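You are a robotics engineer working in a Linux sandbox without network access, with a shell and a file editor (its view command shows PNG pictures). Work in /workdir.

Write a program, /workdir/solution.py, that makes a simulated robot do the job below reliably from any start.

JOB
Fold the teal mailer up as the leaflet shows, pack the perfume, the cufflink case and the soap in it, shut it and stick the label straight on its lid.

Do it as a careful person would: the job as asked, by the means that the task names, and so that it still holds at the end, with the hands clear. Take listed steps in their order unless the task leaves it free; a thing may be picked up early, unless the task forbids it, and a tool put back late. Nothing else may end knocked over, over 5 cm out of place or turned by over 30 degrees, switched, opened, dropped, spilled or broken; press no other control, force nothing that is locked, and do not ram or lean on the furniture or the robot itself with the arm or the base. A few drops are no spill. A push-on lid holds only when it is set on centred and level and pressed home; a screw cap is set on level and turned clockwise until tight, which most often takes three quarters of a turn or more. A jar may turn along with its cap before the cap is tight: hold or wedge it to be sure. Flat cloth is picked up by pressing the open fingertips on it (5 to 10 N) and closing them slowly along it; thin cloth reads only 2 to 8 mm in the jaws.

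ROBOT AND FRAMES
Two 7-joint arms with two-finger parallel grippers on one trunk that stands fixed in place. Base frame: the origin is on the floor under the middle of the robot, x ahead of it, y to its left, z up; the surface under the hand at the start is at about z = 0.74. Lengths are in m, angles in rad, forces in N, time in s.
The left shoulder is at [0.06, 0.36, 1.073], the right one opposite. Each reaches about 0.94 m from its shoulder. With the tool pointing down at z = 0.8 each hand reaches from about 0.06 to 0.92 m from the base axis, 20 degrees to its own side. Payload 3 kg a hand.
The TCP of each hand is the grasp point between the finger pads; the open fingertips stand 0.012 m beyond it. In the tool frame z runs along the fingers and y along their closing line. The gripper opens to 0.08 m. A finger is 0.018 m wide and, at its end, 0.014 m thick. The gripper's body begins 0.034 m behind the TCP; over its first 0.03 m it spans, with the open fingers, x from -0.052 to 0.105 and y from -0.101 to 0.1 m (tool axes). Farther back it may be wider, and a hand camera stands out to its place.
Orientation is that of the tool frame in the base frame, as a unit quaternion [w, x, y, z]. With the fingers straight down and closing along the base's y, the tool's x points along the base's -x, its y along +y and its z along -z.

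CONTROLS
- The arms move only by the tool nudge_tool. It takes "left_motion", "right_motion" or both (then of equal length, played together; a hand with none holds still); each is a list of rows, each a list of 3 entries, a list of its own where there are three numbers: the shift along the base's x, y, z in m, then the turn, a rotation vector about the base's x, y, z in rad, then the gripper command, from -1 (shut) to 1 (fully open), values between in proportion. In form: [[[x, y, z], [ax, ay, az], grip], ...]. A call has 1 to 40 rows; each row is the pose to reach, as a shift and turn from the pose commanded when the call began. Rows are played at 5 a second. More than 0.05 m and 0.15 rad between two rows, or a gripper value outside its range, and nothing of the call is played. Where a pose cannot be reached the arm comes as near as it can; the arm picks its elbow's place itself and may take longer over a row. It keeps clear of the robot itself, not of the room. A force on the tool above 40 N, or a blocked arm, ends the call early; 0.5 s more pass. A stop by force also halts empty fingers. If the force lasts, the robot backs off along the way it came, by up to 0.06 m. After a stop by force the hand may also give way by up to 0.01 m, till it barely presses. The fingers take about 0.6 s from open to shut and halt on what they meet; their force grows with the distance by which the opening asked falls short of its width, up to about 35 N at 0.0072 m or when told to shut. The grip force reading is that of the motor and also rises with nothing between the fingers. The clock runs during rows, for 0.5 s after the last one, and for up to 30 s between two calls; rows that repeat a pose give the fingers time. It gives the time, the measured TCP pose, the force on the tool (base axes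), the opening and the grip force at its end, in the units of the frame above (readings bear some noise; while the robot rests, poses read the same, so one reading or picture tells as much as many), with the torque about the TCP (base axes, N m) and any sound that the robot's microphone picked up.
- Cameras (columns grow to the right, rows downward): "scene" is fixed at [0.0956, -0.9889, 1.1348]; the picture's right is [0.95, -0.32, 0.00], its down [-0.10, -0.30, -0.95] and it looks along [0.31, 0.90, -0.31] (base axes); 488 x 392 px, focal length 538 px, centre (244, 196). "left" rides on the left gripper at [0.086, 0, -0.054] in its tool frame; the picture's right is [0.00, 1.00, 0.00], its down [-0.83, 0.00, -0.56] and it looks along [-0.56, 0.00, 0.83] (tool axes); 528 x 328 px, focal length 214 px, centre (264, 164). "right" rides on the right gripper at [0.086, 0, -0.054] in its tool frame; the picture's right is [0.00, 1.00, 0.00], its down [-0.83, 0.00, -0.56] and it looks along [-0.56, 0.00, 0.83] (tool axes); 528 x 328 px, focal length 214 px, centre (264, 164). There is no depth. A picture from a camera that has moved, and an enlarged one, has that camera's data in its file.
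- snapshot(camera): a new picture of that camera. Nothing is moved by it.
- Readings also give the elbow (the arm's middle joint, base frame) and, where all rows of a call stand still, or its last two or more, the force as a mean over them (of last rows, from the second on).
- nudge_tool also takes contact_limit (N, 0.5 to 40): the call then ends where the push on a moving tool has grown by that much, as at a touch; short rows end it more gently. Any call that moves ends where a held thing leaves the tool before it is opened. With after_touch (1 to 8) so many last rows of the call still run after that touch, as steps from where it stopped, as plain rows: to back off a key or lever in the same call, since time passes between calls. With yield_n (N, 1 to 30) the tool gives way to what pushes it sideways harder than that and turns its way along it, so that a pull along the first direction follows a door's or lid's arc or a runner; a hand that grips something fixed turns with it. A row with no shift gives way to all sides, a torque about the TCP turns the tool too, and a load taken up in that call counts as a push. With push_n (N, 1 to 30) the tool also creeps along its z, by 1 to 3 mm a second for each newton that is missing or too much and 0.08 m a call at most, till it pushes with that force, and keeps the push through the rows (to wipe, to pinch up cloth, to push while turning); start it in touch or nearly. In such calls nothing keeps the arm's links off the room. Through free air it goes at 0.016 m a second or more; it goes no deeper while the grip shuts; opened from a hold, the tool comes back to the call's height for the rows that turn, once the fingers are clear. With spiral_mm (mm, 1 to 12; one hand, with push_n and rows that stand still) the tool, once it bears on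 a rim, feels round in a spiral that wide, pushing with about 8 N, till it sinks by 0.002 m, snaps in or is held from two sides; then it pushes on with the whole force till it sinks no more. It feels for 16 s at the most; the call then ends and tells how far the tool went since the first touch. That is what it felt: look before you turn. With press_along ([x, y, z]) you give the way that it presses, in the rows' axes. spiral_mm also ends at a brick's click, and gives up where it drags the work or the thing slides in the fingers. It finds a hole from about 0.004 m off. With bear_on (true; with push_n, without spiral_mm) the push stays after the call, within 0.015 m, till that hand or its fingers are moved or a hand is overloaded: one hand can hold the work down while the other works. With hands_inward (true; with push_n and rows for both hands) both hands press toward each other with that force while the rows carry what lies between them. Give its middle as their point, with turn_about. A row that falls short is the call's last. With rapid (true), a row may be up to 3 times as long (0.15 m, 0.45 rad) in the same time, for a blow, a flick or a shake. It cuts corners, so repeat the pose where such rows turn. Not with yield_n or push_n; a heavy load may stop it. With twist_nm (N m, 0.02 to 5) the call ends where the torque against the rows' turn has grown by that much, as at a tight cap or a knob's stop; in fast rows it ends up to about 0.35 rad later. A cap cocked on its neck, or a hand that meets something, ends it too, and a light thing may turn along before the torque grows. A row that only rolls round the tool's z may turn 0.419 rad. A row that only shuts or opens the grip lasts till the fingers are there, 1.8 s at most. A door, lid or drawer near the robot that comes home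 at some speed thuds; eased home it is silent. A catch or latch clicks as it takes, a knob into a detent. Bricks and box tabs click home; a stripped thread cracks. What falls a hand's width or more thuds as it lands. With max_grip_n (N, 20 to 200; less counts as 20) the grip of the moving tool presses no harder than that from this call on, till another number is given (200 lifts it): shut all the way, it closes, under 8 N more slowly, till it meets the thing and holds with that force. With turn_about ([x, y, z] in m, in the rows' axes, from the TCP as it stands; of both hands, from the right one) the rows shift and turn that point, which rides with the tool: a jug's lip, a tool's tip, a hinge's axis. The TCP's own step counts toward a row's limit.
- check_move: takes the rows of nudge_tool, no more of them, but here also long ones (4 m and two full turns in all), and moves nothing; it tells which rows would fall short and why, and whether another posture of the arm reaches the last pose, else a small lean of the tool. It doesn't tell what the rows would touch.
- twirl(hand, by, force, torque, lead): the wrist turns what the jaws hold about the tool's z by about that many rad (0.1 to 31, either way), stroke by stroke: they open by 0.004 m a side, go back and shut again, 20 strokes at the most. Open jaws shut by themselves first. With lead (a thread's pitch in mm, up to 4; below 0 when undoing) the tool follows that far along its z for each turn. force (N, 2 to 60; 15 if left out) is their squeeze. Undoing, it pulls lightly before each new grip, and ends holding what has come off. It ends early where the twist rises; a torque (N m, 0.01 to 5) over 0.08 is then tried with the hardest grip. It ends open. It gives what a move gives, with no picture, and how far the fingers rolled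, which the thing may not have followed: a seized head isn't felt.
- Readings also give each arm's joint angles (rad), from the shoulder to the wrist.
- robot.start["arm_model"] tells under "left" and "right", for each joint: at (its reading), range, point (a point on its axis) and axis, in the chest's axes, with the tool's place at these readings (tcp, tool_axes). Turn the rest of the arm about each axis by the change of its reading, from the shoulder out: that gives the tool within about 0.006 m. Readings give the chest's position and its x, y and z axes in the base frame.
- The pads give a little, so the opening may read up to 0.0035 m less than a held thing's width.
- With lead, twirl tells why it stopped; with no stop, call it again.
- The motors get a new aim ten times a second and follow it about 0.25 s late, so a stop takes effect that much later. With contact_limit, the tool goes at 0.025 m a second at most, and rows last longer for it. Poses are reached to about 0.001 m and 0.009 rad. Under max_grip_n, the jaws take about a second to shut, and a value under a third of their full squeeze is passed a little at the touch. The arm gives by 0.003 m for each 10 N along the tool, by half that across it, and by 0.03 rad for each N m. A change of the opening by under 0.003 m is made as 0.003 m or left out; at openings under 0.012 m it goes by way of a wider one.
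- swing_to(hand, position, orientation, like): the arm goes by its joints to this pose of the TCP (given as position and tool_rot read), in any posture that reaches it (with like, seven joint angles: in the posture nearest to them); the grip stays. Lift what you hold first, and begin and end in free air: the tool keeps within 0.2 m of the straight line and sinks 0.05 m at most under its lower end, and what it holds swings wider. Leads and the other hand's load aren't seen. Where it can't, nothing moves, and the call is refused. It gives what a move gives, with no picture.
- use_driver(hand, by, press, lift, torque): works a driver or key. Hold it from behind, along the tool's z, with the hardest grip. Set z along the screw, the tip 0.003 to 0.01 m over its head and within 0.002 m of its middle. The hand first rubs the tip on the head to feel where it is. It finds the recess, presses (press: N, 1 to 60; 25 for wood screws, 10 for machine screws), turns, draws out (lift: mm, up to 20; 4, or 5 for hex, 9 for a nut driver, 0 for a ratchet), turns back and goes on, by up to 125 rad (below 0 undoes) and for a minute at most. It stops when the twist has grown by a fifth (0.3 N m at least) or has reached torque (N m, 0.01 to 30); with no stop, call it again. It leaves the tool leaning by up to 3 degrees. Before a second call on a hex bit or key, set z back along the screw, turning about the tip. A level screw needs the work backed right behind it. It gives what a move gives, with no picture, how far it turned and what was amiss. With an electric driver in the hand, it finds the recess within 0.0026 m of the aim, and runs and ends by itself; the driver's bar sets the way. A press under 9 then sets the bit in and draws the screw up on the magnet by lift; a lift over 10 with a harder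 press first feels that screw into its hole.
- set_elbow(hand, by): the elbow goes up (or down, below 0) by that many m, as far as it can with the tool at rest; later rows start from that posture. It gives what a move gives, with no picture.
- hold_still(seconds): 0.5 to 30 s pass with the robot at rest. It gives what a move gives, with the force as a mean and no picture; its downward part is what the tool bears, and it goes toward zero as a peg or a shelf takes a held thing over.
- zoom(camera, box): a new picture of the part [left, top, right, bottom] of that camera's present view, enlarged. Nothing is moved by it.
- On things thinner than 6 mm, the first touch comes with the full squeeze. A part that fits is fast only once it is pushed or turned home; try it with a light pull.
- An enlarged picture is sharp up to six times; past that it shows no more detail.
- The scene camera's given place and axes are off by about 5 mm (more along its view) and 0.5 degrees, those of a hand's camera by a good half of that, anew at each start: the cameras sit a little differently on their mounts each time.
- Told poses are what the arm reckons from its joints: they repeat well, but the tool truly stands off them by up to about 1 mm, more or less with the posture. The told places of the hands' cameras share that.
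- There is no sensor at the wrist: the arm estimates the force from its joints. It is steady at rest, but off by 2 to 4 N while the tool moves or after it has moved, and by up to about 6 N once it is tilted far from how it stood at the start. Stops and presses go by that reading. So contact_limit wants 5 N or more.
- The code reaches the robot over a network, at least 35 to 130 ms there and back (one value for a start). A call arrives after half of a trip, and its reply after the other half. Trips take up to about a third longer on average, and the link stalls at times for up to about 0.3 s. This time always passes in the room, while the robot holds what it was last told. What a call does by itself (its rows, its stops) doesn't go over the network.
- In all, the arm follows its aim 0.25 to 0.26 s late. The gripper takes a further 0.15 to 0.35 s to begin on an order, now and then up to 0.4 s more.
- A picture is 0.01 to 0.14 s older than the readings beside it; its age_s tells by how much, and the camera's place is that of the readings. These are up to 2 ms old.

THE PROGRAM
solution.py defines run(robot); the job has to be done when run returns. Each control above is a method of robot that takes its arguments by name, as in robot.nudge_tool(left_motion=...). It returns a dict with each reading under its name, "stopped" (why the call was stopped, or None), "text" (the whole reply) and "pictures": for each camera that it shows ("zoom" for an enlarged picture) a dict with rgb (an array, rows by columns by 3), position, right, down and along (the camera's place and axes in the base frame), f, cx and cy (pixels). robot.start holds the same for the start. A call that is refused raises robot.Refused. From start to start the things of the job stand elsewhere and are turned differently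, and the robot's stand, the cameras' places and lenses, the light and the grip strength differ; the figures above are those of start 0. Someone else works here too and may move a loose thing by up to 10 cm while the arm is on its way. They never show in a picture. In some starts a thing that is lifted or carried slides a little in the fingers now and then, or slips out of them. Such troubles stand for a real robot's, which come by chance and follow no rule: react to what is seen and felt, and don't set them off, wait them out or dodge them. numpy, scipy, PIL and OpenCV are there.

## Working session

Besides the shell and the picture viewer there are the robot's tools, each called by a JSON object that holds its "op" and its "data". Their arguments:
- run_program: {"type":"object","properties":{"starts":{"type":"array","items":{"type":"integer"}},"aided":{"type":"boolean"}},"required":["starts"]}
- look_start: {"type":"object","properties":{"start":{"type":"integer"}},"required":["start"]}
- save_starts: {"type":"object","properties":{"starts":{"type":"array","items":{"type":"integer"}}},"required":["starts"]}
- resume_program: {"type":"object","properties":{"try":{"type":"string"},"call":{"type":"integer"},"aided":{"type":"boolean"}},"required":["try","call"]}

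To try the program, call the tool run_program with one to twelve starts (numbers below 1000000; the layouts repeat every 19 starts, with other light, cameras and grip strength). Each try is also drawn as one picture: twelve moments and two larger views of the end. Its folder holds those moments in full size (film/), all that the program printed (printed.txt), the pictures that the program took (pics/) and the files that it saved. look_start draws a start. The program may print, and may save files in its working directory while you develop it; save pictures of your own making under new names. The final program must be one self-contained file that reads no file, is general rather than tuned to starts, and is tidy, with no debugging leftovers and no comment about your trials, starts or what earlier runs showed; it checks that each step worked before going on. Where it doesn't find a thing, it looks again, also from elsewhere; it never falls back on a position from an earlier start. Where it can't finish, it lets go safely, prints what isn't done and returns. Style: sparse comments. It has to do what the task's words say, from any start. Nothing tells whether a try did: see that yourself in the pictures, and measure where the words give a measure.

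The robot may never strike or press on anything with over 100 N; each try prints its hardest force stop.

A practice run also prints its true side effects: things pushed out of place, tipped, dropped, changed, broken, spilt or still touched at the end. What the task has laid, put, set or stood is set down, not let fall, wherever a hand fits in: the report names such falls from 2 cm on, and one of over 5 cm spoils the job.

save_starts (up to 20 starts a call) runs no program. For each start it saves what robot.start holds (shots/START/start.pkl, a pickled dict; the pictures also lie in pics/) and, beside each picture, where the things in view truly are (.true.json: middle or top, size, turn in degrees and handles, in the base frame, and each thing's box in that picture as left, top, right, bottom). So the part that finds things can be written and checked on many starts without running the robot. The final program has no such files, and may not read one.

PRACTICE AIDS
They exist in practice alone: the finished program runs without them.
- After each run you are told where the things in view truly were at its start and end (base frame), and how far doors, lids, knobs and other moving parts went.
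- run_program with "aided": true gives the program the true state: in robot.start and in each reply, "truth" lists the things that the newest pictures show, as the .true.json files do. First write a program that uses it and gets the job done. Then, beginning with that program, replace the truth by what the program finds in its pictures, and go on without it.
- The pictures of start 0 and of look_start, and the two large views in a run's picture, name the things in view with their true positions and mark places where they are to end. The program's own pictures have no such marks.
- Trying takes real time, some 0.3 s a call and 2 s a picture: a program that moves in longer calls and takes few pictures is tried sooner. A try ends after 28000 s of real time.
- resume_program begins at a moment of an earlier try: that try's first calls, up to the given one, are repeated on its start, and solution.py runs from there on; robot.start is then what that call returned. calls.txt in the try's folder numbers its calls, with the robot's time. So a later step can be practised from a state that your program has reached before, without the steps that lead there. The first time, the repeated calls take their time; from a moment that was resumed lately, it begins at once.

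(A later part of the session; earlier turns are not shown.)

```bash
cd /workdir && cp dev/final_v2.py solution.py && ls runs | tail -5 && wc -l solution.py && cat build && grep -n "def lock_side" -A75 src/e_steps.py
```

```text
105_start165
105_start166
105_start167
105_start168
105_start169
1724 solution.py
#!/usr/bin/env python3
"""./build [until] [run unit] -> dev solution.py ; ./build final"""
import sys,glob,pickle,base64,os
os.chdir('/workdir');a=sys.argv[1:]
s=''.join(open(f).read() for f in sorted(glob.glob('src/*.py')))
if a!=['final']:
    r='None'
    if len(a)>1:
        d=glob.glob(f'runs/{a[1]}')[0];b=open(f'{d}/unit{int(a[2]):02d}.pkl','rb').read();r=f'__import__("pickle").loads(__import__("base64").b64decode({base64.b64encode(b)!r}))';print(d,'call',pickle.loads(b)['n'])
    if os.environ.get('FRESH'): r=f"{{**{r},'n':{os.environ['FRESH']},'fresh':1,'pinching':None}}"
    if os.environ.get('EXTRA'): s+='\n\n'+open(os.environ['EXTRA']).read()
    if os.environ.get('FAULT'):
        f=s[s.index('def shut_lid'):s.index('def label_grip')]
        s+='\n\n'+f.replace('def shut_lid','def _bad_shut').replace('(50, 101), (56, 110), (60, 114), (64, 114), (71, 108)','(50, 93), (56, 95), (60, 97), (64, 97), (69, 97)')+open('dev/fault.py').read()
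    s+=f'\n_UNTIL={a[0] if a else 99}\n_RESUME={r}\n'+open('dev/hooks.py').read()
open('solution.py','w').write(s);compile(s,'s','exec')
209:def lock_side(arms, F, back):
210-    """Stands the outer wall up, rolls the inner wall over the ears and presses its tabs home."""
211-    work, hold = roles(F)
212-    outer = lambda a, lean, w=54: F.pose((90.7 + 53 * cosd(a) + 1.5 * sind(a), -2, 1.5 + 53 * sind(a) - 1.5 * cosd(a)),
213-                                         down(-90, lean), w, (0, -w / 2, 0))
214-    tuck = lambda a, w, r=201, x=-62: F.pose(rot("x", a - 90) @ (x, 0, r) + (0, 59, 1.5), rot("x", a - 90) @ down(180, 36, 180), w)
215-    above = F.pose((-85, -60, 260), down(180, 36, 180), 80)
216-    rise = [outer(34, 48), outer(46, 51), outer(60, 54), outer(74, 56), outer(88, 56), outer(88, 56, 40)]
217-    roll = []
218-    for b, r, lean in ((150, 13, 50), (172, 16, 37), (190, 20, 26), (210, 25, 14), (228, 30, 5), (243, 35, 0), (255, 40, 0), (262, 42, 0)):
219-        w = (92.6 - inner_point(90, b, r)[0]) / cosd(lean)
220-        roll.append(F.pose(inner_point(90, b, r), down(-90, lean), w, (0, w / 2, 0)))
221-    arms.go({work: rise[0].shifted(F.R @ (85, 0, 70))})
222-    arms.prepare(work, rise + roll)
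223-    arms.move({work: [rise[0].shifted(F.R @ d) for d in ((70, 0, 12), (45, 0, 1))]})
224-    arms.move({work: rise}, 12)
225-    arms.move({work: roll[:4]}, 8)
226-    if np.linalg.norm(arms.force(work)) > 20:
227-        raise Stopped("the side wall is jammed")
228-    free_wall(arms, F)
229-    arms.move({hold: [above, tuck(back, 80, 270), tuck(back, 80, 235)]}, 30)
230-    arms.move({hold: [tuck(back, w) for w in (80, 30, 0, 0, 0)] + [tuck(91, 0)]}, 15)
231-    # The mailer is drawn against the working hand, since an outer wall that leans out jams the inner one on the ears.
232-    arms.move({hold: tuck(91, 0, 200, -55)}, 4)
233-    arms.move({work: roll[4:7]}, 6)
234-    arms.move({hold: [tuck(92.5, 14, 201, x) for x in (-55, -55, -55, -60)]})
235-    arms.move({work: [roll[7], astride(F, 22, 13)]}, 6)
236-    press_side(arms, F)
237-    arms.move({hold: [tuck(90, 50), tuck(90, 50, 260), above], work: ready(F, work)})
238-    if arms.clicks < 2:
239-        arms.move({work: [arms.aim[work]] * 150})  # A wall whose tabs have not taken creeps open.
240-
241-
242-def fold_wing(arms, F):
243-    """One hand holds the lid by its tuck; the other folds a wing in and squeezes its crease."""
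244-    work, hold = roles(F)
245-    grip = F.pose((18, 60, 208), down(180, 32, 180))
246-    at = lambda x, y, w=0: F.pose((x, y, 122), down(180, 85), w, (0, -w / 2, 0))
247-    swing = [at(124, 86)] + [at(79.5 + r * cosd(a) + 1.5 * sind(a), 60 - r * sind(a) + 1.5 * cosd(a) + 13.5 * (a < 100), w)
248-                             for a, r, w in ((0, 43, 0), (20, 44, 0), (40, 45, 0), (60, 46, 20), (78, 47, 40), (92, 47, 44),
249-                                             (108, 35, 44), (124, 36, 36), (140, 37, 27), (152, 37, 20), (160, 37, 15))]
250-    arms.go({hold: [F.pose((-150, 0, 270), down(180, 30, 180), 50), grip.jaws(50).up(60)], work: at(200, 40).up(40)})
251-    arms.prepare(work, swing)
252-    arms.move({hold: [grip.jaws(50)] + [grip] * 4 + [grip.up(-2)], work: [at(164, 86)] * 5 + swing[:1]})
253-    arms.move({work: swing[1:8]}, 10)
254-    arms.move({work: swing[8:] + swing[-1:] * 15}, 6)
255-    arms.move({work: [at(44, 36, 40), at(60, 26, 50), at(130, 26, 50)]}, 20)
256-    arms.move({hold: [grip, grip.jaws(50), grip.jaws(50).up(60), F.pose((-150, 0, 270), down(180, 30, 180), 50)],
257-               work: [arms.aim[work]] * 2 + [at(200, 20, 50).up(40)]})
258-
259-
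260-def shut_lid(arms, F, lid=0):
261-    """Folds the tuck no further than it must, so that it wedges; one hand steers it in while the other backs the box."""
262-    work, hold = roles(F)
263-    roll = lambda a, w, x=60, dz=0: F.pose((x, 60 - 38 * sind(a), 177 + 38 * cosd(a) + dz), rot("x", a) @ down(180, 90), w)
264-    backing = lambda *p: F.pose(p, down(180, 68), 0, (0, -13.6, 0))
265-    on_lid = lambda a: F.pose((10, 59 - 108 * sind(a), 62.5 + 108 * cosd(a) + 1.5 * sind(a)), down(180))
266-
267-    def on_tuck(a, tuck):
268-        b = a + tuck
269-        return F.pose((10, 59 - 114.5 * sind(a) - 35 * sind(b) + 1.5 * cosd(b), 62.5 + 114.5 * cosd(a) + 35 * cosd(b) + 1.5 * sind(b)),
270-                      down(180, min(15, a / 4), -90), 0, (0, 13.5, 0))
271-
272-    if lid < 15:
273-        fold = [roll(0, 50), roll(0, 0)] + [roll(a, 0, dz=-3) for a in range(0, 89, 11)]
274-        arms.go({hold: on_tuck(0, 84).shifted(F.R @ (-70, 0, 90)), work: [roll(0, 50, 170), roll(0, 50, 125)]})
275-        arms.prepare(work, fold)
276-        arms.move({work: fold})
277-        arms.move({hold: [on_tuck(0, 84).up(z) for z in (30, 8, 0)], work: roll(88, 0)})
278-        arms.move({work: [roll(88, 12)] * 4 + [roll(88, 12, 60, 4), roll(88, 12, 110, 6), roll(60, 12, 150, 6), backing(140, 70, 130)]})
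279-    else:
280-        arms.go({hold: on_tuck(min(lid, 48), 65).up(45), work: backing(140, 70, 130)})
281-    arms.move({work: [backing(110, 78, 70)] + [backing(72, y, 50) for y in (78, 73, 68, 63)]})
282-    if lid < 58:
283-        steer = [(lid, 65)] * int(lid >= 15) + [(12, 90), (25, 90), (38, 93), (50, 101), (56, 110), (60, 114), (64, 114), (71, 108)]
284-        arms.move({hold: [on_tuck(a, tuck) for a, tuck in steer if a >= lid]}, 7)
```

```bash
cd /workdir && grep -n "def lock_side" -A70 dev/final_v2.py; grep -n "lock_side" -B12 -A22 src/g_job.py; cat dev/fault_lock.py
```

```text
981:def lock_side(arms, F, back_is_loose):
982-    """Stands the outer wall up, rolls the inner wall over the ears and presses its tabs home."""
983-    work, hold = roles(F)
984-    outer = lambda a, lean, w=54: F.pose((90.7 + 53 * cosd(a) + 1.5 * sind(a), -2, 1.5 + 53 * sind(a) - 1.5 * cosd(a)),
985-                                         down(-90, lean), w, (0, -w / 2, 0))
986-    prop = lambda y, z: F.pose((-57, y, z), down(180, 36, 180), 0, (0, -13.6, 0))
987-    rise = [outer(34, 48), outer(46, 51), outer(60, 54), outer(74, 56), outer(88, 56), outer(88, 56, 40)]
988-    roll = []
989-    # The hand pushes the mailer along a little: an outer wall that leans out jams the inner one on the ears.
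990-    for b, r, lean, push in ((150, 13, 50, 0), (172, 16, 37, 0), (190, 20, 26, 0), (210, 25, 14, 1), (228, 30, 5, 4),
991-                             (243, 35, 0, 7), (255, 40, 0, 8), (262, 42, 0, 8)):
992-        w, pushed = (92.6 - inner_point(90, b, r)[0]) / cosd(lean), Frame(F.world((-push, 0, 0)), F.yaw, F.side)
993-        roll.append(pushed.pose(inner_point(90, b, r), down(-90, lean), w, (0, w / 2, 0)))
994-    arms.go({work: rise[0].shifted(F.R @ (85, 0, 70))})
995-    arms.prepare(work, rise + roll)
996-    arms.move({work: [rise[0].shifted(F.R @ d) for d in ((70, 0, 12), (45, 0, 1))]})
997-    arms.move({work: rise}, 12)
998-    arms.move({work: roll[:4]}, 8)
999-    if np.linalg.norm(arms.force(work)) > 20:
1000-        raise Stopped("the side wall is jammed")
1001-    free_wall(arms, F)
1002-    above = F.pose((-85, -60, 260), down(180, 36, 180))
1003-    if back_is_loose:
1004-        arms.move({hold: [above, prop(180, 265), prop(186, 186)]}, 30)
1005-        arms.move({hold: [prop(150, 190), prop(110, 200), prop(53.5, 205)]}, 15)
1006-    arms.move({work: roll[4:] + [astride(pushed, 22, 13)]}, 6)
1007-    press_side(arms, pushed)
1008-    if back_is_loose:
1009-        arms.move({hold: [prop(96, 205), prop(108, 270), above], work: ready(F, work)})
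1010-    if arms.clicks < 2:
1011-        arms.move({work: [arms.aim[work]] * 150})  # A wall whose tabs have not taken creeps open.
1012-
1013-
1014-def fold_wing(arms, F):
1015-    """One hand holds the lid by its tuck; the other folds a wing in and squeezes its crease."""
1016-    work, hold = roles(F)
1017-    grip = F.pose((18, 60, 208), down(180, 32, 180))
1018-    at = lambda x, y, w=0: F.pose((x, y, 122), down(180, 85), w, (0, -w / 2, 0))
1019-    swing = [at(124, 86)] + [at(79.5 + r * cosd(a) + 1.5 * sind(a), 60 - r * sind(a) + 1.5 * cosd(a) + 13.5 * (a < 100), w)
1020-                             for a, r, w in ((0, 43, 0), (20, 44, 0), (40, 45, 0), (60, 46, 20), (78, 47, 40), (92, 47, 44),
1021-                                             (108, 35, 44), (124, 36, 36), (140, 37, 27), (152, 37, 20), (160, 37, 15))]
1022-    arms.go({hold: [F.pose((-150, 0, 270), down(180, 30, 180), 50), grip.jaws(50).up(60)], work: at(200, 40).up(40)})
1023-    arms.prepare(work, swing)
1024-    arms.move({hold: [grip.jaws(50)] + [grip] * 4 + [grip.up(-2)], work: [at(164, 86)] * 5 + swing[:1]})
1025-    arms.move({work: swing[1:8]}, 10)
1026-    arms.move({work: swing[8:] + swing[-1:] * 15}, 6)
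1027-    arms.move({work: [at(44, 36, 40), at(60, 26, 50), at(130, 26, 50)]}, 20)
1028-    arms.move({hold: [grip, grip.jaws(50), grip.jaws(50).up(60), F.pose((-150, 0, 270), down(180, 30, 180), 50)],
1029-               work: [arms.aim[work]] * 2 + [at(200, 20, 50).up(40)]})
1030-
1031-
1032-def shut_lid(arms, F, lid=0):
1033-    """Folds the tuck no further than it must, so that it wedges; one hand steers it in while the other backs the box."""
1034-    work, hold = roles(F)
1035-    roll = lambda a, w, x=60, dz=0: F.pose((x, 60 - 38 * sind(a), 177 + 38 * cosd(a) + dz), rot("x", a) @ down(180, 90), w)
1036-    backing = lambda *p: F.pose(p, down(180, 68), 0, (0, -13.6, 0))
1037-    on_lid = lambda a: F.pose((10, 59 - 108 * sind(a), 62.5 + 108 * cosd(a) + 1.5 * sind(a)), down(180))
1038-
1039-    def on_tuck(a, tuck):
1040-        b = a + tuck
1041-        return F.pose((10, 59 - 114.5 * sind(a) - 35 * sind(b) + 1.5 * cosd(b), 62.5 + 114.5 * cosd(a) + 35 * cosd(b) + 1.5 * sind(b)),
1042-                      down(180, min(15, a / 4), -90), 0, (0, 13.5, 0))
1043-
1044-    if lid < 15:
1045-        fold = [roll(0, 50), roll(0, 0)] + [roll(a, 0, dz=-3) for a in range(0, 89, 11)]
1046-        arms.go({hold: on_tuck(0, 84).shifted(F.R @ (-70, 0, 90)), work: [roll(0, 50, 170), roll(0, 50, 125)]})
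1047-        arms.prepare(work, fold)
1048-        arms.move({work: fold})
1049-        arms.move({hold: [on_tuck(0, 84).up(z) for z in (30, 8, 0)], work: roll(88, 0)})
1050-        arms.move({work: [roll(88, 12)] * 4 + [roll(88, 12, 60, 4), roll(88, 12, 110, 6), roll(60, 12, 150, 6), backing(140, 70, 130)]})
1051-    else:
160-    # Making room
161-
162-    def plan(self):
163-        def body(angles):
164-            m = Mailer()
165-            m.state[2] = -90
166-            for name in m.panels:
167-                m[name] = angles.get(name, angles.get(name.split()[-1], 0))
168-            return m.rim(m.state)[0]
169-
170-        def side(s):
171-            return [(lambda arms, F: pinch_wall(arms, F, F), s), (fold_ears, s), (curl_side, s),
172:                    (lambda arms, F: lock_side(arms, F, 90 if s > 0 else 70), s)]
173-
174-        def labelling(arms, F):
175-            show_label(arms, label_place(F))
176-            lay_label(arms, label_place(F))
177-
178-        walls, box = {"front": 90, "back": 90}, {"front": 90, "back": 90, "ear": 90, "outer": 90, "top": 90, "inner": 90}
179-        half = walls | {"left " + name: 90 for name in ("front ear", "back ear", "outer", "top", "inner")}
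180-        finish = [(fold_wing, 1), (fold_wing, -1), (shut_lid, -1), (labelling, 1)]
181-        near, edge = self.mailer.state, self.room.front
182-        for name, steps, angles, *limits in (
183-                ("lift", [(lift_back, -1)], {}, edge + 25, 475, (420, 0)),
184-                ("front", [(fold_front, -1)], {"back": 40}, max(edge + 130, 380), 640, (470, 0)),
185-                ("back", [(fold_back, -1)], {"back": 35, "front": 85}, edge + 50, 535, (470, 0)),
186-                ("left", side(-1), walls | {"back": 62}, edge + 70, 640, (520, 0)),
187-                ("right", side(1), half, edge + 70, 640, (520, 20)),
188-                ("finish", finish, box, edge + 70, 600, (500, 0)),
189-                ("aside", side(-1)[:1], box, edge + 70, 600, (500, -130))):
190-            self.stages[name] = Stage(self.room, steps, body(angles), *limits)
191-            near = self.stages[name].choose(near)
192-
193-    def needed(self):
194-        """Points that the mailer and the hands will sweep low over the table."""
--
334-        self.plan()
335-        self.clear_space()
336-        self.look()
337-        self.fold(lambda arms, F: lift_back(arms, F, max(0, self.mailer["back"])), -1, "lift", {"back": (43, 33), "left wing": (15, 0)})
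338-        self.fold(fold_front, -1, "front", {"front": (85, 75)})
339-        self.fold(fold_back, -1, "back", {"back": (78, 62)})
340-        for hand, side in SIDE.items():
341-            self.fold(fold_ears, side, hand, {hand + " back ear": (73, 55), hand + " front ear": (73, 55)}, held=True)
342-            self.fold(curl_side, side, hand, {hand + " outer": (44, 27), hand + " inner": (28, 0)}, held=True)
343-            self.lock(hand, side)
344-
345-    def lock(self, hand, side):
346:        self.fold(lambda arms, F: lock_side(arms, F, self.mailer["back"]), side, hand,
347-                  {hand + " outer": (90, 81), hand + " top": (79, 0), hand + " inner": (101, 0), "back": (89, 80)}, held=True)
348-        self.mailer.lock(hand)
349-
350-    def pick(self, good, cams, bound_for):
351-        """Picks a good off the table, and gives the azimuth of the grip."""
352-        cam = self.best_grip(good, cams)[0]
353-        grip = good.grip(good.state, cam)
354-        self.arms.visit({"right": ready(self.stand(), "right").shifted((0, -80, 0))})
355-        self.skirt("left", grip.up(42))
356-        self.arms.prepare("left", [grip, Pose((*bound_for[:2], TABLE + 50), grip.R)])
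357-        self.confirm(good, "left", 0.6)
358-        self.arms.move({"left": grip}, 5, contact_limit=8)
359-        self.arms.move({"left": grip.jaws(0)}, max_grip_n=25)
360-        self.arms.carrying = True
361-        self.check_grip(good, cam)
362-        self.arms.move({"left": grip.jaws(0).up(28)}, 15)
363-        return cam
364-
365-    def check_grip(self, good, cam):
366-        if abs(self.arms.measured("left").w - good.width(cam) + 1) > 5:
367-            raise Stopped(f"the {good.name} is not between the fingers")
368-
_good_press=press_side;_todo={-1:1,1:1}
def press_side(arms,F):
    if isinstance(arms,Arms) and _todo[F.side]:
        _todo[F.side]-=1;work=roles(F)[0]
        arms.move({work:[astride(F,20,13)]+[astride(F,20,9.5)]*4});raise Stopped('FAULT press')
    return _good_press(arms,F)
```

```bash
cd /workdir && sed -n 1,208p src/e_steps.py
```

```text
def roles(F):
    """The hand that works at the frame's +x, and the one that holds."""
    return HANDS[::-F.side]


def ready(F, hand):
    """Clear of the mailer, with all of it in the camera's view."""
    return F.facing(SIDE[hand]).pose((170, -40, 200), down(-25, 5, -25), 80)


def peek(F, hand, shut):
    """A second view: from the front for the walls that the first shows edge-on, or from low down for the lid."""
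    if shut:
        return F.facing(SIDE[hand]).pose((160, -30, 115), down(-10, 35, -10), 80)
    return F.facing(SIDE[hand]).pose((85, -65, 205), down(-80), 80)


def landing(q, depth):
    return [q.up(z) for z in (28, 12, 5, 2.5, 1, 0, -1, -3, -6) if z > -depth] + [q.up(-depth)]


def shove(arms, a, b, spread):
    """Both hands press on the blank and slide it; the line between them goes from a to b (x, y, yaw)."""
    arms.go({h: shove_pose(h, a, spread).up(70) for h in HANDS})
    for hand in HANDS:
        arms.unwind(hand, 0.3)
        arms.prepare(hand, [shove_pose(hand, line, spread) for line in (a, b)], alone=False)
    arms.move({h: landing(shove_pose(h, a, spread), 2) for h in HANDS})
    sunk = {h: arms.measured(h).p[2] - shove_pose(h, a, spread).p[2] - 2 for h in HANDS}
    n = int((np.hypot(*(b - a)[:2]) + spread * np.radians(abs(b - a)[2])) / 8) + 3
    way = np.cumsum([0] + [min(4, i + 1, 2 * (n - i)) for i in range(n)])
    arms.move({h: [shove_pose(h, a + (b - a) * t, spread).up(sunk[h]) for t in way / way[-1]] for h in HANDS})
    arms.move({h: [arms.aim[h].up(6), arms.aim[h].up(80)] for h in HANDS})


def shove_pose(hand, line, spread):
    F = Frame(place(line, SIDE[hand]).world((spread, 0, 0)), -90, SIDE[hand])
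    return F.pose((0, 0, 2.5), down(0, 12, 90), 0, (0, -13.5, 0))


def feel_edge(arms, hand, at, edge):
    """Sets a finger on the table outside a flap and slides it up to the edge; gives that and the table's height."""
    arms.move({hand: landing(at(edge + 9, 0), 1.5)})
    floor = arms.measured(hand).p[2] - at(0, 0).p[2] + 0.5
    arms.move({hand: [at(edge + d, floor) for d in (9, 9, 4.5, 1, -1, -2.5, -4)]})
    return reached(arms, hand, at), floor


def reached(arms, hand, at):
    return (arms.measured(hand).p - at(0, 0).p) @ (at(1, 0).p - at(0, 0).p)


def pry(at, hinge, edge, floor, top, easing=0.02):
    """The finger's flat side bears on the flap's edge and carries it up by friction."""
    radius = lambda a: edge - hinge - 3.6 + easing * a
    return [at(hinge + radius(a) * cosd(a), floor + radius(a) * sind(a))
            for a in (0, 3, 8, 15, 24, 34, 46, 58, 70, 80, 90, 96) if a <= top]


def lift_back(arms, F, back=0):
    """Pries up a wing of the lid, pinches it and gives the back wall its first fold by it; the wing is left flat."""
    work, hold = roles(F)
    at = lambda x, z: F.pose((x, 190, z), down(-90), 0, (0, 13.6, 0))
    grip = lambda a, b, r=32, w=0: F.pose(rot("x", a) @ (79.5 + r * cosd(b), 138, r * sind(b)) + (0, 59, 1.5),
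                                          rot("x", a) @ down(-90, 90 - b), w)
    weight = F.pose((-70, -45, CARD), down(-90), 80)
    reach = [grip(back, 55 - back, r, w) for r, w in ((85, 64), (60, 64), (44, 60), (42, 40), (40, 20), (32, 20), (32, 0), (32, 0))]
    swing = [grip(a, b) for a, b in ((8, 55), (20, 50), (35, 40), (50, 28), (65, 15), (80, 0), (92, -15), (102, -15)) if a > back]
    leave = [grip(80, 0), grip(55, 8), grip(55, 8, 32, 36), grip(55, 10, 80, 36),
             F.pose((190, 70, 170), down(-20, 35, 15), 36)]
    arms.go({work: at(140, 70 + 2 * back), hold: weight.up(60)})
    arms.unwind(hold)
    arms.prepare(work, reach + swing + leave)
    arms.move({hold: landing(weight, 8)})
    if back < 6:
        arms.move({work: pry(at, 80, *feel_edge(arms, work, at, 131.3), 80) + [at(100, 58), at(125, 66)]})
    arms.move({work: reach}, 15)
    arms.move({work: swing + swing[-1:] * 6}, 15)
    arms.move({work: leave}, 25)
    arms.move({hold: [weight, weight.up(40)]})


def fold_front(arms, F):
    """Pries the front wall up twice, gets under it and folds it well past upright."""
    work, hold = roles(F)
    at = lambda r, z, x=22, lean=0: F.pose((x, -r, z), down(0, lean), 0, (0, -13.6, 0))
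    over = lambda a: at(crease + 47 * cosd(a), 47 * sind(a) + 2, 72, 25)
    weight, crease = F.pose((-92, 31, CARD), down(110), 80), 59
    arms.go({work: at(128, 70), hold: [weight.shifted(F.R @ (-40, -60, 170)), weight.up(50)]})
    arms.unwind(hold, 0.12)
    arms.prepare(work, [at(128, 0), over(90), over(154), ready(F, work)])
    arms.move({hold: landing(weight, 8)})
    edge, floor = feel_edge(arms, work, at, 119.5)
    arms.move({work: pry(at, 59, edge + 0.2, floor, 34, -0.11)})
    arms.move({work: [at(120, 22), at(126, 10), at(126, 3)] + [at(edge + d, floor) for d in (5, 0, -1.5, -3, -4.5)]})
    crease = reached(arms, work, at) - 58.5
    arms.move({work: [at(crease + 59 * cosd(a) - inward, 59 * sind(a) - 8)
                      for a, inward in ((12, 4), (18, 4), (26, 4), (36, 3), (48, 2), (58, 0))]})
    arms.move({work: [at(112, 36), at(124, 22, 45), at(124, 12, 72), at(121, 8, 72)]})
    arms.move({work: [at(crease + 59 * cosd(a), 59 * sind(a) - 11, 72, max(0, a - 40) / 2) for a in (22, 35, 48, 62, 76, 90)]
               + [over(a) for a in (104, 118, 130, 140, 148)] + [over(154)] * 28}, 12)
    arms.move({work: [over(a) for a in (140, 120, 100, 85)] + [at(crease + 14, 50, 72, 18), at(80, 85, 72, 6), at(80, 125, 80)]}, 20)
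    arms.move({hold: [weight, weight.up(50), weight.shifted(F.R @ (-40, -60, 170))]})


def behind_wall(F, rows):
    """Poses from the wall's angle, the distance from its crease, x, the hand's lean and that lean's azimuth."""
    return [F.pose((x, 59 + r * cosd(a) + 14 * sind(a), r * sind(a) - 14 * cosd(a)), down(180 + toward, lean, toward))
            for a, r, x, lean, toward in rows]


def fold_back(arms, F):
    """Folds the back wall well past upright, so that it stays up."""
    work, hold = roles(F)
    weight = F.pose((-203, 0, CARD), down(180), 76)
    swing = behind_wall(F, ((35, 110, 170, 66, 0), (33, 110, 95, 74, 0), (45, 108, 83, 78, 0), (60, 100, 83, 78, 3),
                            (75, 90, 82, 75, 14), (90, 78, 80, 70, 28), (105, 67, 76, 63, 40), (120, 56, 70, 50, 45),
                            (132, 52, 64, 40, 45), (143, 50, 62, 35, 45), (151, 50, 60, 31, 45), (158, 50, 58, 28, 45)))
    arms.go({hold: weight.up(60), work: F.pose((230, 60, 130), down(180, 40))})
    arms.unwind(hold)
    arms.prepare(work, swing)
    arms.move({hold: landing(weight, 8), work: swing[0]})
    arms.move({work: swing[1:] + swing[-1:] * 25}, 15)
    arms.move({work: swing[-2:4:-1] + behind_wall(F, ((72, 80, 110, 68, 20), (70, 90, 190, 60, 10)))}, 25)
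    arms.move({hold: [weight, weight.up(80)], work: F.pose((230, 40, 150), down(180, 40))})


def wall_grip(F):
    return F.pose((-52, -59, 42), down(180, 36, 180))


def pinch_wall(arms, F, to):
    """Takes the front wall between the fingers, tows the mailer to another frame and holds it down there."""
    hold, grip = roles(F)[1], wall_grip(F)
    arms.go({hold: grip.jaws(36).up(70)})
    arms.unwind(hold, 0.2)
    arms.move({hold: [grip.jaws(36).up(z) for z in (35, 18, 0, 0)] + [grip] * 5})
    arms.move({hold: [wall_grip(to).up(z) for z in (0, 0, -1.5, -3)], roles(F)[0]: ready(to, roles(F)[0])}, 18)


def free_wall(arms, F):
    hold = roles(F)[1]
    grip = arms.aim[hold].up(3)
    arms.move({hold: [grip, grip.jaws(36), grip.jaws(36).shifted(F.R @ (-20, -5, 40)), grip.jaws(36).shifted(F.R @ (-30, -5, 75))]})


def fold_ears(arms, F):
    """A corner of the shut fingers swings each ear half in; then the open ones push both well past square."""
    work = roles(F)[0]
    for end, toward in ((1, -7), (-1, 3)):
        swing = [F.pose((88 + 46 * cosd(a), 2 + end * (60 - 46 * sind(a)), 38), down(toward, 46, toward), 0, (-8, 13.6 * end, 0))
                 for a in (-48, -24, 0, 20, 40, 58, 73)]
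        arms.go({work: F.pose((153, 110 * end, 100), down(0, 43, 10))})
        arms.prepare(work, swing)
        arms.move({work: [swing[0].shifted(F.R @ (13, 0, 30)), swing[0]]})
        arms.move({work: swing[1:] + swing[-1:] * 3}, 12)
        arms.move({work: [swing[4], swing[4].shifted(F.R @ (32, 0, 45))]}, 20)
    at = lambda x, w, z=25: F.pose((x, 2, z), down(180, 60), w)
    arms.go({work: at(160, 80, 75)})
    arms.prepare(work, [at(64, 44)])
    arms.move({work: [at(140, 80), at(112, 80), at(92, 46)] + [at(64, 44)] * 9 + [at(92, 44)]}, 12)
    arms.move({work: [at(135, 44), at(170, 44, 85)]})


def inner_point(a, b, r, off=1.5):
    """A point of the inner wall, with the outer wall raised by a and the inner one by b."""
    top = a + max(0.14 * (b - a), 0.75 * (b - a) - 55)
    return (90.7 + 61.3 * cosd(a) + 6.5 * cosd(top) + r * cosd(b) + off * sind(b), -2,
            1.5 + 61.3 * sind(a) + 6.5 * sind(top) + r * sind(b) - off * cosd(b))


def curl_side(arms, F):
    """Pries the inner wall up, pinches it and folds the outer wall by it."""
    work = roles(F)[0]
    at = lambda x, z: F.pose((x, -2, z), down(-90), 0, (0, 13.6, 0))
    grip = lambda a, b, r, w: F.pose(inner_point(a, b, r, 0), down(-90, 90 - b), w)
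    lift = ([grip(0, 54, 85, 48), grip(0, 54, 60, 48), grip(0, 58, 40, 40), grip(0, 58, 40, 20), grip(0, 58, 32, 20)]
            + [grip(a, 58 + 0.46 * a, 32, 0) for a in (0, 8, 20, 32, 44, 56, 68, 80, 88, 93) + (96,) * 9]
            + [grip(60, 88, 32, 0), grip(60, 88, 32, 40), grip(55, 90, 80, 54)])
    arms.go({work: at(226, 70)})
    arms.prepare(work, [at(226, 0)] + lift)
    arms.move({work: pry(at, 155, *feel_edge(arms, work, at, 217.5), 96) + [at(170, 64), at(200, 70)]})
    arms.move({work: lift}, 15)


def astride(F, z, w, lean=0):
    return F.pose((87.5, -2, z + 9), down(-90, lean, 180), w, (0, 0, -9))


def press_side(arms, F):
    """The jaws keep the two walls together while the palm presses the tabs into their slots."""
    work = roles(F)[0]
    arms.clicks = 0
    for w in (8.9, 9.8, 8.3):
        z = 16
        arms.move({work: [astride(F, 20, 13), astride(F, 18, 13)] + [astride(F, 18, w)] * 3 + [astride(F, z, w)]})
        for lean in (2, 4, 5, 5, 5, 5, 5, 5, 2, 0, 3, 6, 4):
            if arms.clicks < 2:
                z -= np.clip((33 - arms.force(work)[2]) / 3, 0, min(1.5, z - 4))
                arms.move({work: [astride(F, z, w, lean)] * 3})
        arms.move({work: astride(F, 19, w, 2)})
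        if arms.clicks >= 2:
            break
    arms.move({work: [astride(F, 19, 24, 2), astride(F, 22, 30)] + [F.pose((62, -2, z), down(-90), 80) for z in (24, 40, 100)]}, 15)
```

```bash
cd /workdir && sed -n 1,160p src/g_job.py; sed -n 262,349p src/g_job.py
```

```text
class Good(Block):
    """One of the things to pack, with its place in the mailer and how far off its middle it is gripped."""

    def __init__(self, name, tint, size, berth, offset=0):
        super().__init__(name, tint, size)
        self.berth, self.offset = berth, offset
        self.cams, self.packing_cams = range(0, 360, 90 if size[0] < 60 else 180), (-90 - berth[2], 90 - berth[2])

    def width(self, cam):
        return self.size[1 - round(cam / 90) % 2]

    def grip(self, state, cam, tips=None):
        z = self.size[2] - 12 if tips is None else tips
        return place(state).pose((0, 0, z), down(cam, 0.8 * self.offset, cam), self.width(cam) + 18, (-self.offset, 0, 0))


class Job:
    def __init__(self, robot):
        self.robot, self.arms, self.cameras = robot, Arms(robot), {h: Camera() for h in HANDS}
        self.mailer, self.label = Mailer(), Block("label", "white", (56, 84, 0), 75)
        self.goods = [Good("perfume", "pink", (80, 30, 22), (-36, 3, 90), 6),
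                      Good("cufflink case", "black", (50, 40, 20), (23, 22, 0), 12),
                      Good("soap", "yellow", (52, 36, 18), (23, -24, 0))]
        self.room, self.stages, self.swath, self.pictures = None, {}, None, []
        self.pinching, self.alarms = None, {}

    # Seeing

    def picture(self, hand):
        hulls = [P for h in HANDS for P in hand_hulls(self.arms.measured(h))[4 * (h == hand):]]
        return Picture(self.robot.snapshot(camera=hand)["pictures"][hand], self.cameras[hand], hulls)

    def views(self, poses):
        self.arms.visit(poses)
        return [self.picture(h) for h in poses]

    def lookout(self, hand, ahead=460, aside=240, cam=-90, lean=10):
        return place((0, 0, -90), SIDE[hand]).pose((aside, ahead, 340), down(cam, lean, 90), 80)

    def find(self, block, pictures, allowed=True):
        view = overhead(pictures, block.tint, block.foot + 0.6 * block.size[2])
        state, match = search(view, ringed([rectangle(*block.size[:2])], 12), range(-180, 0, 6), allowed)
        if match < 0.38:
            return False
        state, share = max((fit(block, state + (0, 0, turn), pictures) for turn in (0, 45, 90, -45)), key=lambda f: f[1])
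        if share > 0.4:
            block.state = np.r_[state[:2], wrap(state[2] + 90, 180) - 90]
        return share > 0.4

    def reachable(self, hand):
        """The part of the table on which a hand's things can be: the goods at the left, the label at the right."""
        shoulder, inside = self.arms.chain[hand].point[0], self.room.inside(grid(0))
        if hand == "right":
            return around(shoulder, 700) & (inside > 40) & (GRID_Y < -170)
        return around(shoulder, 780) & (inside > 0)

    def survey(self):
        outline = ringed([p[3] for p in self.mailer.panels.values()], 25)
        for ahead, aside in ((460, 240), (380, 290), (520, 200), (440, 260)):
            for camera in self.cameras.values():
                camera.mount = np.zeros(6)
            wide = self.views({h: self.lookout(h, ahead, aside) for h in HANDS})
            across = self.views({h: self.lookout(h, ahead + 20, aside, 0, 0) for h in HANDS})
            self.mailer.state[:3], match = search(overhead(across, "teal", CARD), outline, range(-180, 180, 4))
            if match < 0.4:
                continue
            near = self.views({h: ready(self.stand(), h) for h in HANDS})
            if calibrate(self.mailer, wide + across + near) < 0.65:
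                continue
            *lines, match = table_lines(wide + across)
            self.room = Room(*lines, self.label)
            if (match > 0.25 and self.find(self.label, wide[1:], self.reachable("right"))
                    and all(self.find(good, [wide[0], across[0]], self.reachable("left")) for good in self.goods)):
                with suppress(Stopped):
                    self.sight(self.label, "right")
                return
        raise Trouble("the mailer, the goods and the label were not all found")

    def stand(self):
        """Where the mailer's frame would be if the blank were turned about its middle to face the robot."""
        return Frame(self.mailer.frame().world((0, 50, 0)) - (50, 0, 0), -90)

    def mailer_views(self, stand, higher):
        free = [h for h in HANDS if h != self.pinching]
        pictures = self.views({h: ready(stand, h).up(higher) for h in free})
        for hand in free if self.mailer["front"] > 20 else ():
            pictures += self.views({hand: peek(stand, hand, self.mailer["lid"] > 60).up(higher)})
            self.arms.visit({hand: ready(stand, hand).up(higher)})
        return pictures

    def look(self, **expected):
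        """Measures the mailer with the free hands' cameras; expected gives the panels that have just been folded."""
        m = self.mailer
        before, sweeps = m.state[3:].copy(), [(name, range(angle, -1, -15)) for name, angle in expected.items()]
        for name, angle in expected.items():
            m[name] = angle
        for higher in (0, 0, 90, 0):
            stand = self.stand()
            try:
                pictures = self.mailer_views(stand, higher)
            except Stopped:
                self.withdraw()
                continue
            guesses = [m.state] + [np.r_[m.state[:3], before]] * bool(expected)
            state = max((settle(m, guess, pictures, sweeps) for guess in guesses), key=lambda s: overlap(m, s, pictures)[0])
            state = recheck(m, fit(m, state, pictures, m.loose(state), (6, 4))[0], pictures, expected)
            state, share = fit(m, state, pictures, m.loose(state), (4, 2.5))
            score, area = overlap(m, state, pictures)
            if share > 0.5 and score > 0.25 * area:
                m.state = state
                m["lid"] = min(m["lid"], 90)
                if not higher and np.linalg.norm(self.stand().o - stand.o) < 45:
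                    self.pictures = pictures
                    return
        raise Trouble("the mailer cannot be made out")

    def sight(self, block, hand="left"):
        """Measures a thing from close above; looks round for it if it is not where it was."""
        def seen_from(q, allowed):
            q = self.arms.uncramped(hand, q)
            while hand_gap(q, self.mailer.blocks()) < 15:
                q = q.shifted((0, -20 * SIDE[hand], 0))
            with suppress(Cramped):
                self.skirt(hand, self.arms.aloft(hand, q))
            return self.find(block, self.views({hand: q}), allowed & self.reachable(hand))

        for ahead, aside in ((460, 240), (380, 330), (520, 120), (420, 40), (460, 240), (380, 330)):
            was, cam = block.state, min((0, 90, 180, 270), key=lambda c: abs(wrap(block.state[2] + c - 175)))
            if not seen_from(place(was).pose((10 * cosd(cam), 10 * sind(cam), 115 + block.foot), down(cam), 80), around(was, 130)):
                seen_from(self.lookout(hand, ahead, aside), True)
            elif np.linalg.norm((block.state - was)[:2]) < 25:
                return
        raise Trouble(f"the {block.name} cannot be found")

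    def confirm(self, thing, hand, least):
        """Checks that a thing is still in its place; each alarm in a row makes the check more lenient."""
        state, share = fit(thing, thing.state, [self.picture(hand)])
        alarms = self.alarms.pop(thing, 0)
        if share < least * 0.7 ** alarms or np.abs(state - thing.state).max() > 6 * 2 ** alarms:
            self.alarms[thing] = alarms + 1
            raise Stopped(f"the {thing.name} is not where it was")

    def skirt(self, hand, goal, **options):
        """Takes a hand to a pose, out to its own side as far as it takes to clear the mailer, and round the leaflet."""
        def clearance(way):
            poses = [q for a, b in zip(way, way[1:]) for q in route(hand, a, b)]
            return min(12, *(self.room.gap(filled(hand_hulls(q)), self.mailer.blocks()).min() for q in poses))

        ends, out = (self.arms.aim[hand], goal), np.array((0, -SIDE[hand], 0))
        for lane in min(q.p @ out for q in ends) + np.arange(0, 250, 25):
            way = [q.shifted(out * max(0, lane - q.p @ out)) for q in ends]
            if all(hand_gap(q, self.mailer.blocks()) > 12 for q in route(hand, *way)):
                break
        near, far = sorted(way, key=lambda q: q.p[0])
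        detour = [way[0], self.arms.uncramped(hand, far.shifted((near.p[0] - far.p[0], 0, 0))), way[1]]
        self.arms.go({hand: (detour if clearance(detour) > clearance(way) + 3 else way) + [goal]}, **options)

    # Making room
        if not stage.suits(self.mailer.state, 20):
            self.mailer.state[:3] = stage.spot
        pinch_wall(self.arms, F, self.mailer.frame(side))
        self.pinching = roles(F)[1]
        self.mailer["front"] = 90
        self.look()
        grip = wall_grip(self.mailer.frame(side))
        if not self.pinching or np.linalg.norm((grip.p - self.arms.aim[self.pinching].p)[:2]) > 12:
            raise Stopped("the front wall is not between the fingers")

    # Trying

    def withdraw(self):
        """Both hands let go and draw back."""
        if self.arms.carrying and self.arms.measured("left").w > 12:
            with suppress(Stopped):
                self.arms.move({"left": self.arms.aim["left"].up(TABLE + 18 - self.arms.aim["left"].p[2])}, 3, contact_limit=8)
        self.pinching, self.arms.carrying = None, False
        for hand in HANDS * 2:
            q = self.arms.aim[hand].jaws(min(80, self.arms.measured(hand).w + 24))
            if q.p[2] < TABLE + 190 or q.w < 80:
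                back = q.shifted(-65 * q.R[:, 2])
                with suppress(Stopped):
                    self.arms.move({hand: [q, q, back, back.up(max(10, TABLE + 200 - back.p[2])).jaws(80)]}, 15, max_grip_n=200)

    def retry(self, failure, attempt, tries=5):
        for _ in range(tries):
            try:
                if attempt():
                    return
            except Stopped:
                self.withdraw()
                self.look()
        raise Trouble(failure)

    def fold(self, step, side, stage, angles, held=False):
        """Plays a step until the pictures show its panels folded; angles gives the usual and the least for each."""
        m = self.mailer

        def attempt():
            if held and not self.pinching:
                self.pinch(side, stage)
            elif not held:
                self.bring(stage)
            try:
                step(self.arms, m.frame(side))
                if self.pinching and self.arms.aim[self.pinching].p[2] > TABLE + 80:
                    self.pinching = None
            except Stopped:
                self.withdraw()
            self.look(**{name: usual for name, (usual, _) in angles.items()})
            return all(m[name] >= least for name, (_, least) in angles.items() if least)

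        self.retry(f"the mailer's {next(iter(angles))} would not fold", attempt)

    def bring(self, name, leeway=150):
        stage = self.stages[name]
        if self.mailer["front"] < 60:
            self.slide(name)
        elif not stage.suits(self.mailer.state, leeway, 2) and self.mailer["lid"] < 20:
            self.tow(name)

    def tow(self, name):
        self.pinch(-1, name)
        free_wall(self.arms, self.mailer.frame(-1))
        self.pinching = None
        self.look()

    # The job

    def fold_up(self):
        self.survey()
        self.plan()
        self.clear_space()
        self.look()
        self.fold(lambda arms, F: lift_back(arms, F, max(0, self.mailer["back"])), -1, "lift", {"back": (43, 33), "left wing": (15, 0)})
        self.fold(fold_front, -1, "front", {"front": (85, 75)})
        self.fold(fold_back, -1, "back", {"back": (78, 62)})
        for hand, side in SIDE.items():
            self.fold(fold_ears, side, hand, {hand + " back ear": (73, 55), hand + " front ear": (73, 55)}, held=True)
            self.fold(curl_side, side, hand, {hand + " outer": (44, 27), hand + " inner": (28, 0)}, held=True)
            self.lock(hand, side)

    def lock(self, hand, side):
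        self.fold(lambda arms, F: lock_side(arms, F, self.mailer["back"]), side, hand,
                  {hand + " outer": (90, 81), hand + " top": (79, 0), hand + " inner": (101, 0), "back": (89, 80)}, held=True)
        self.mailer.lock(hand)
```

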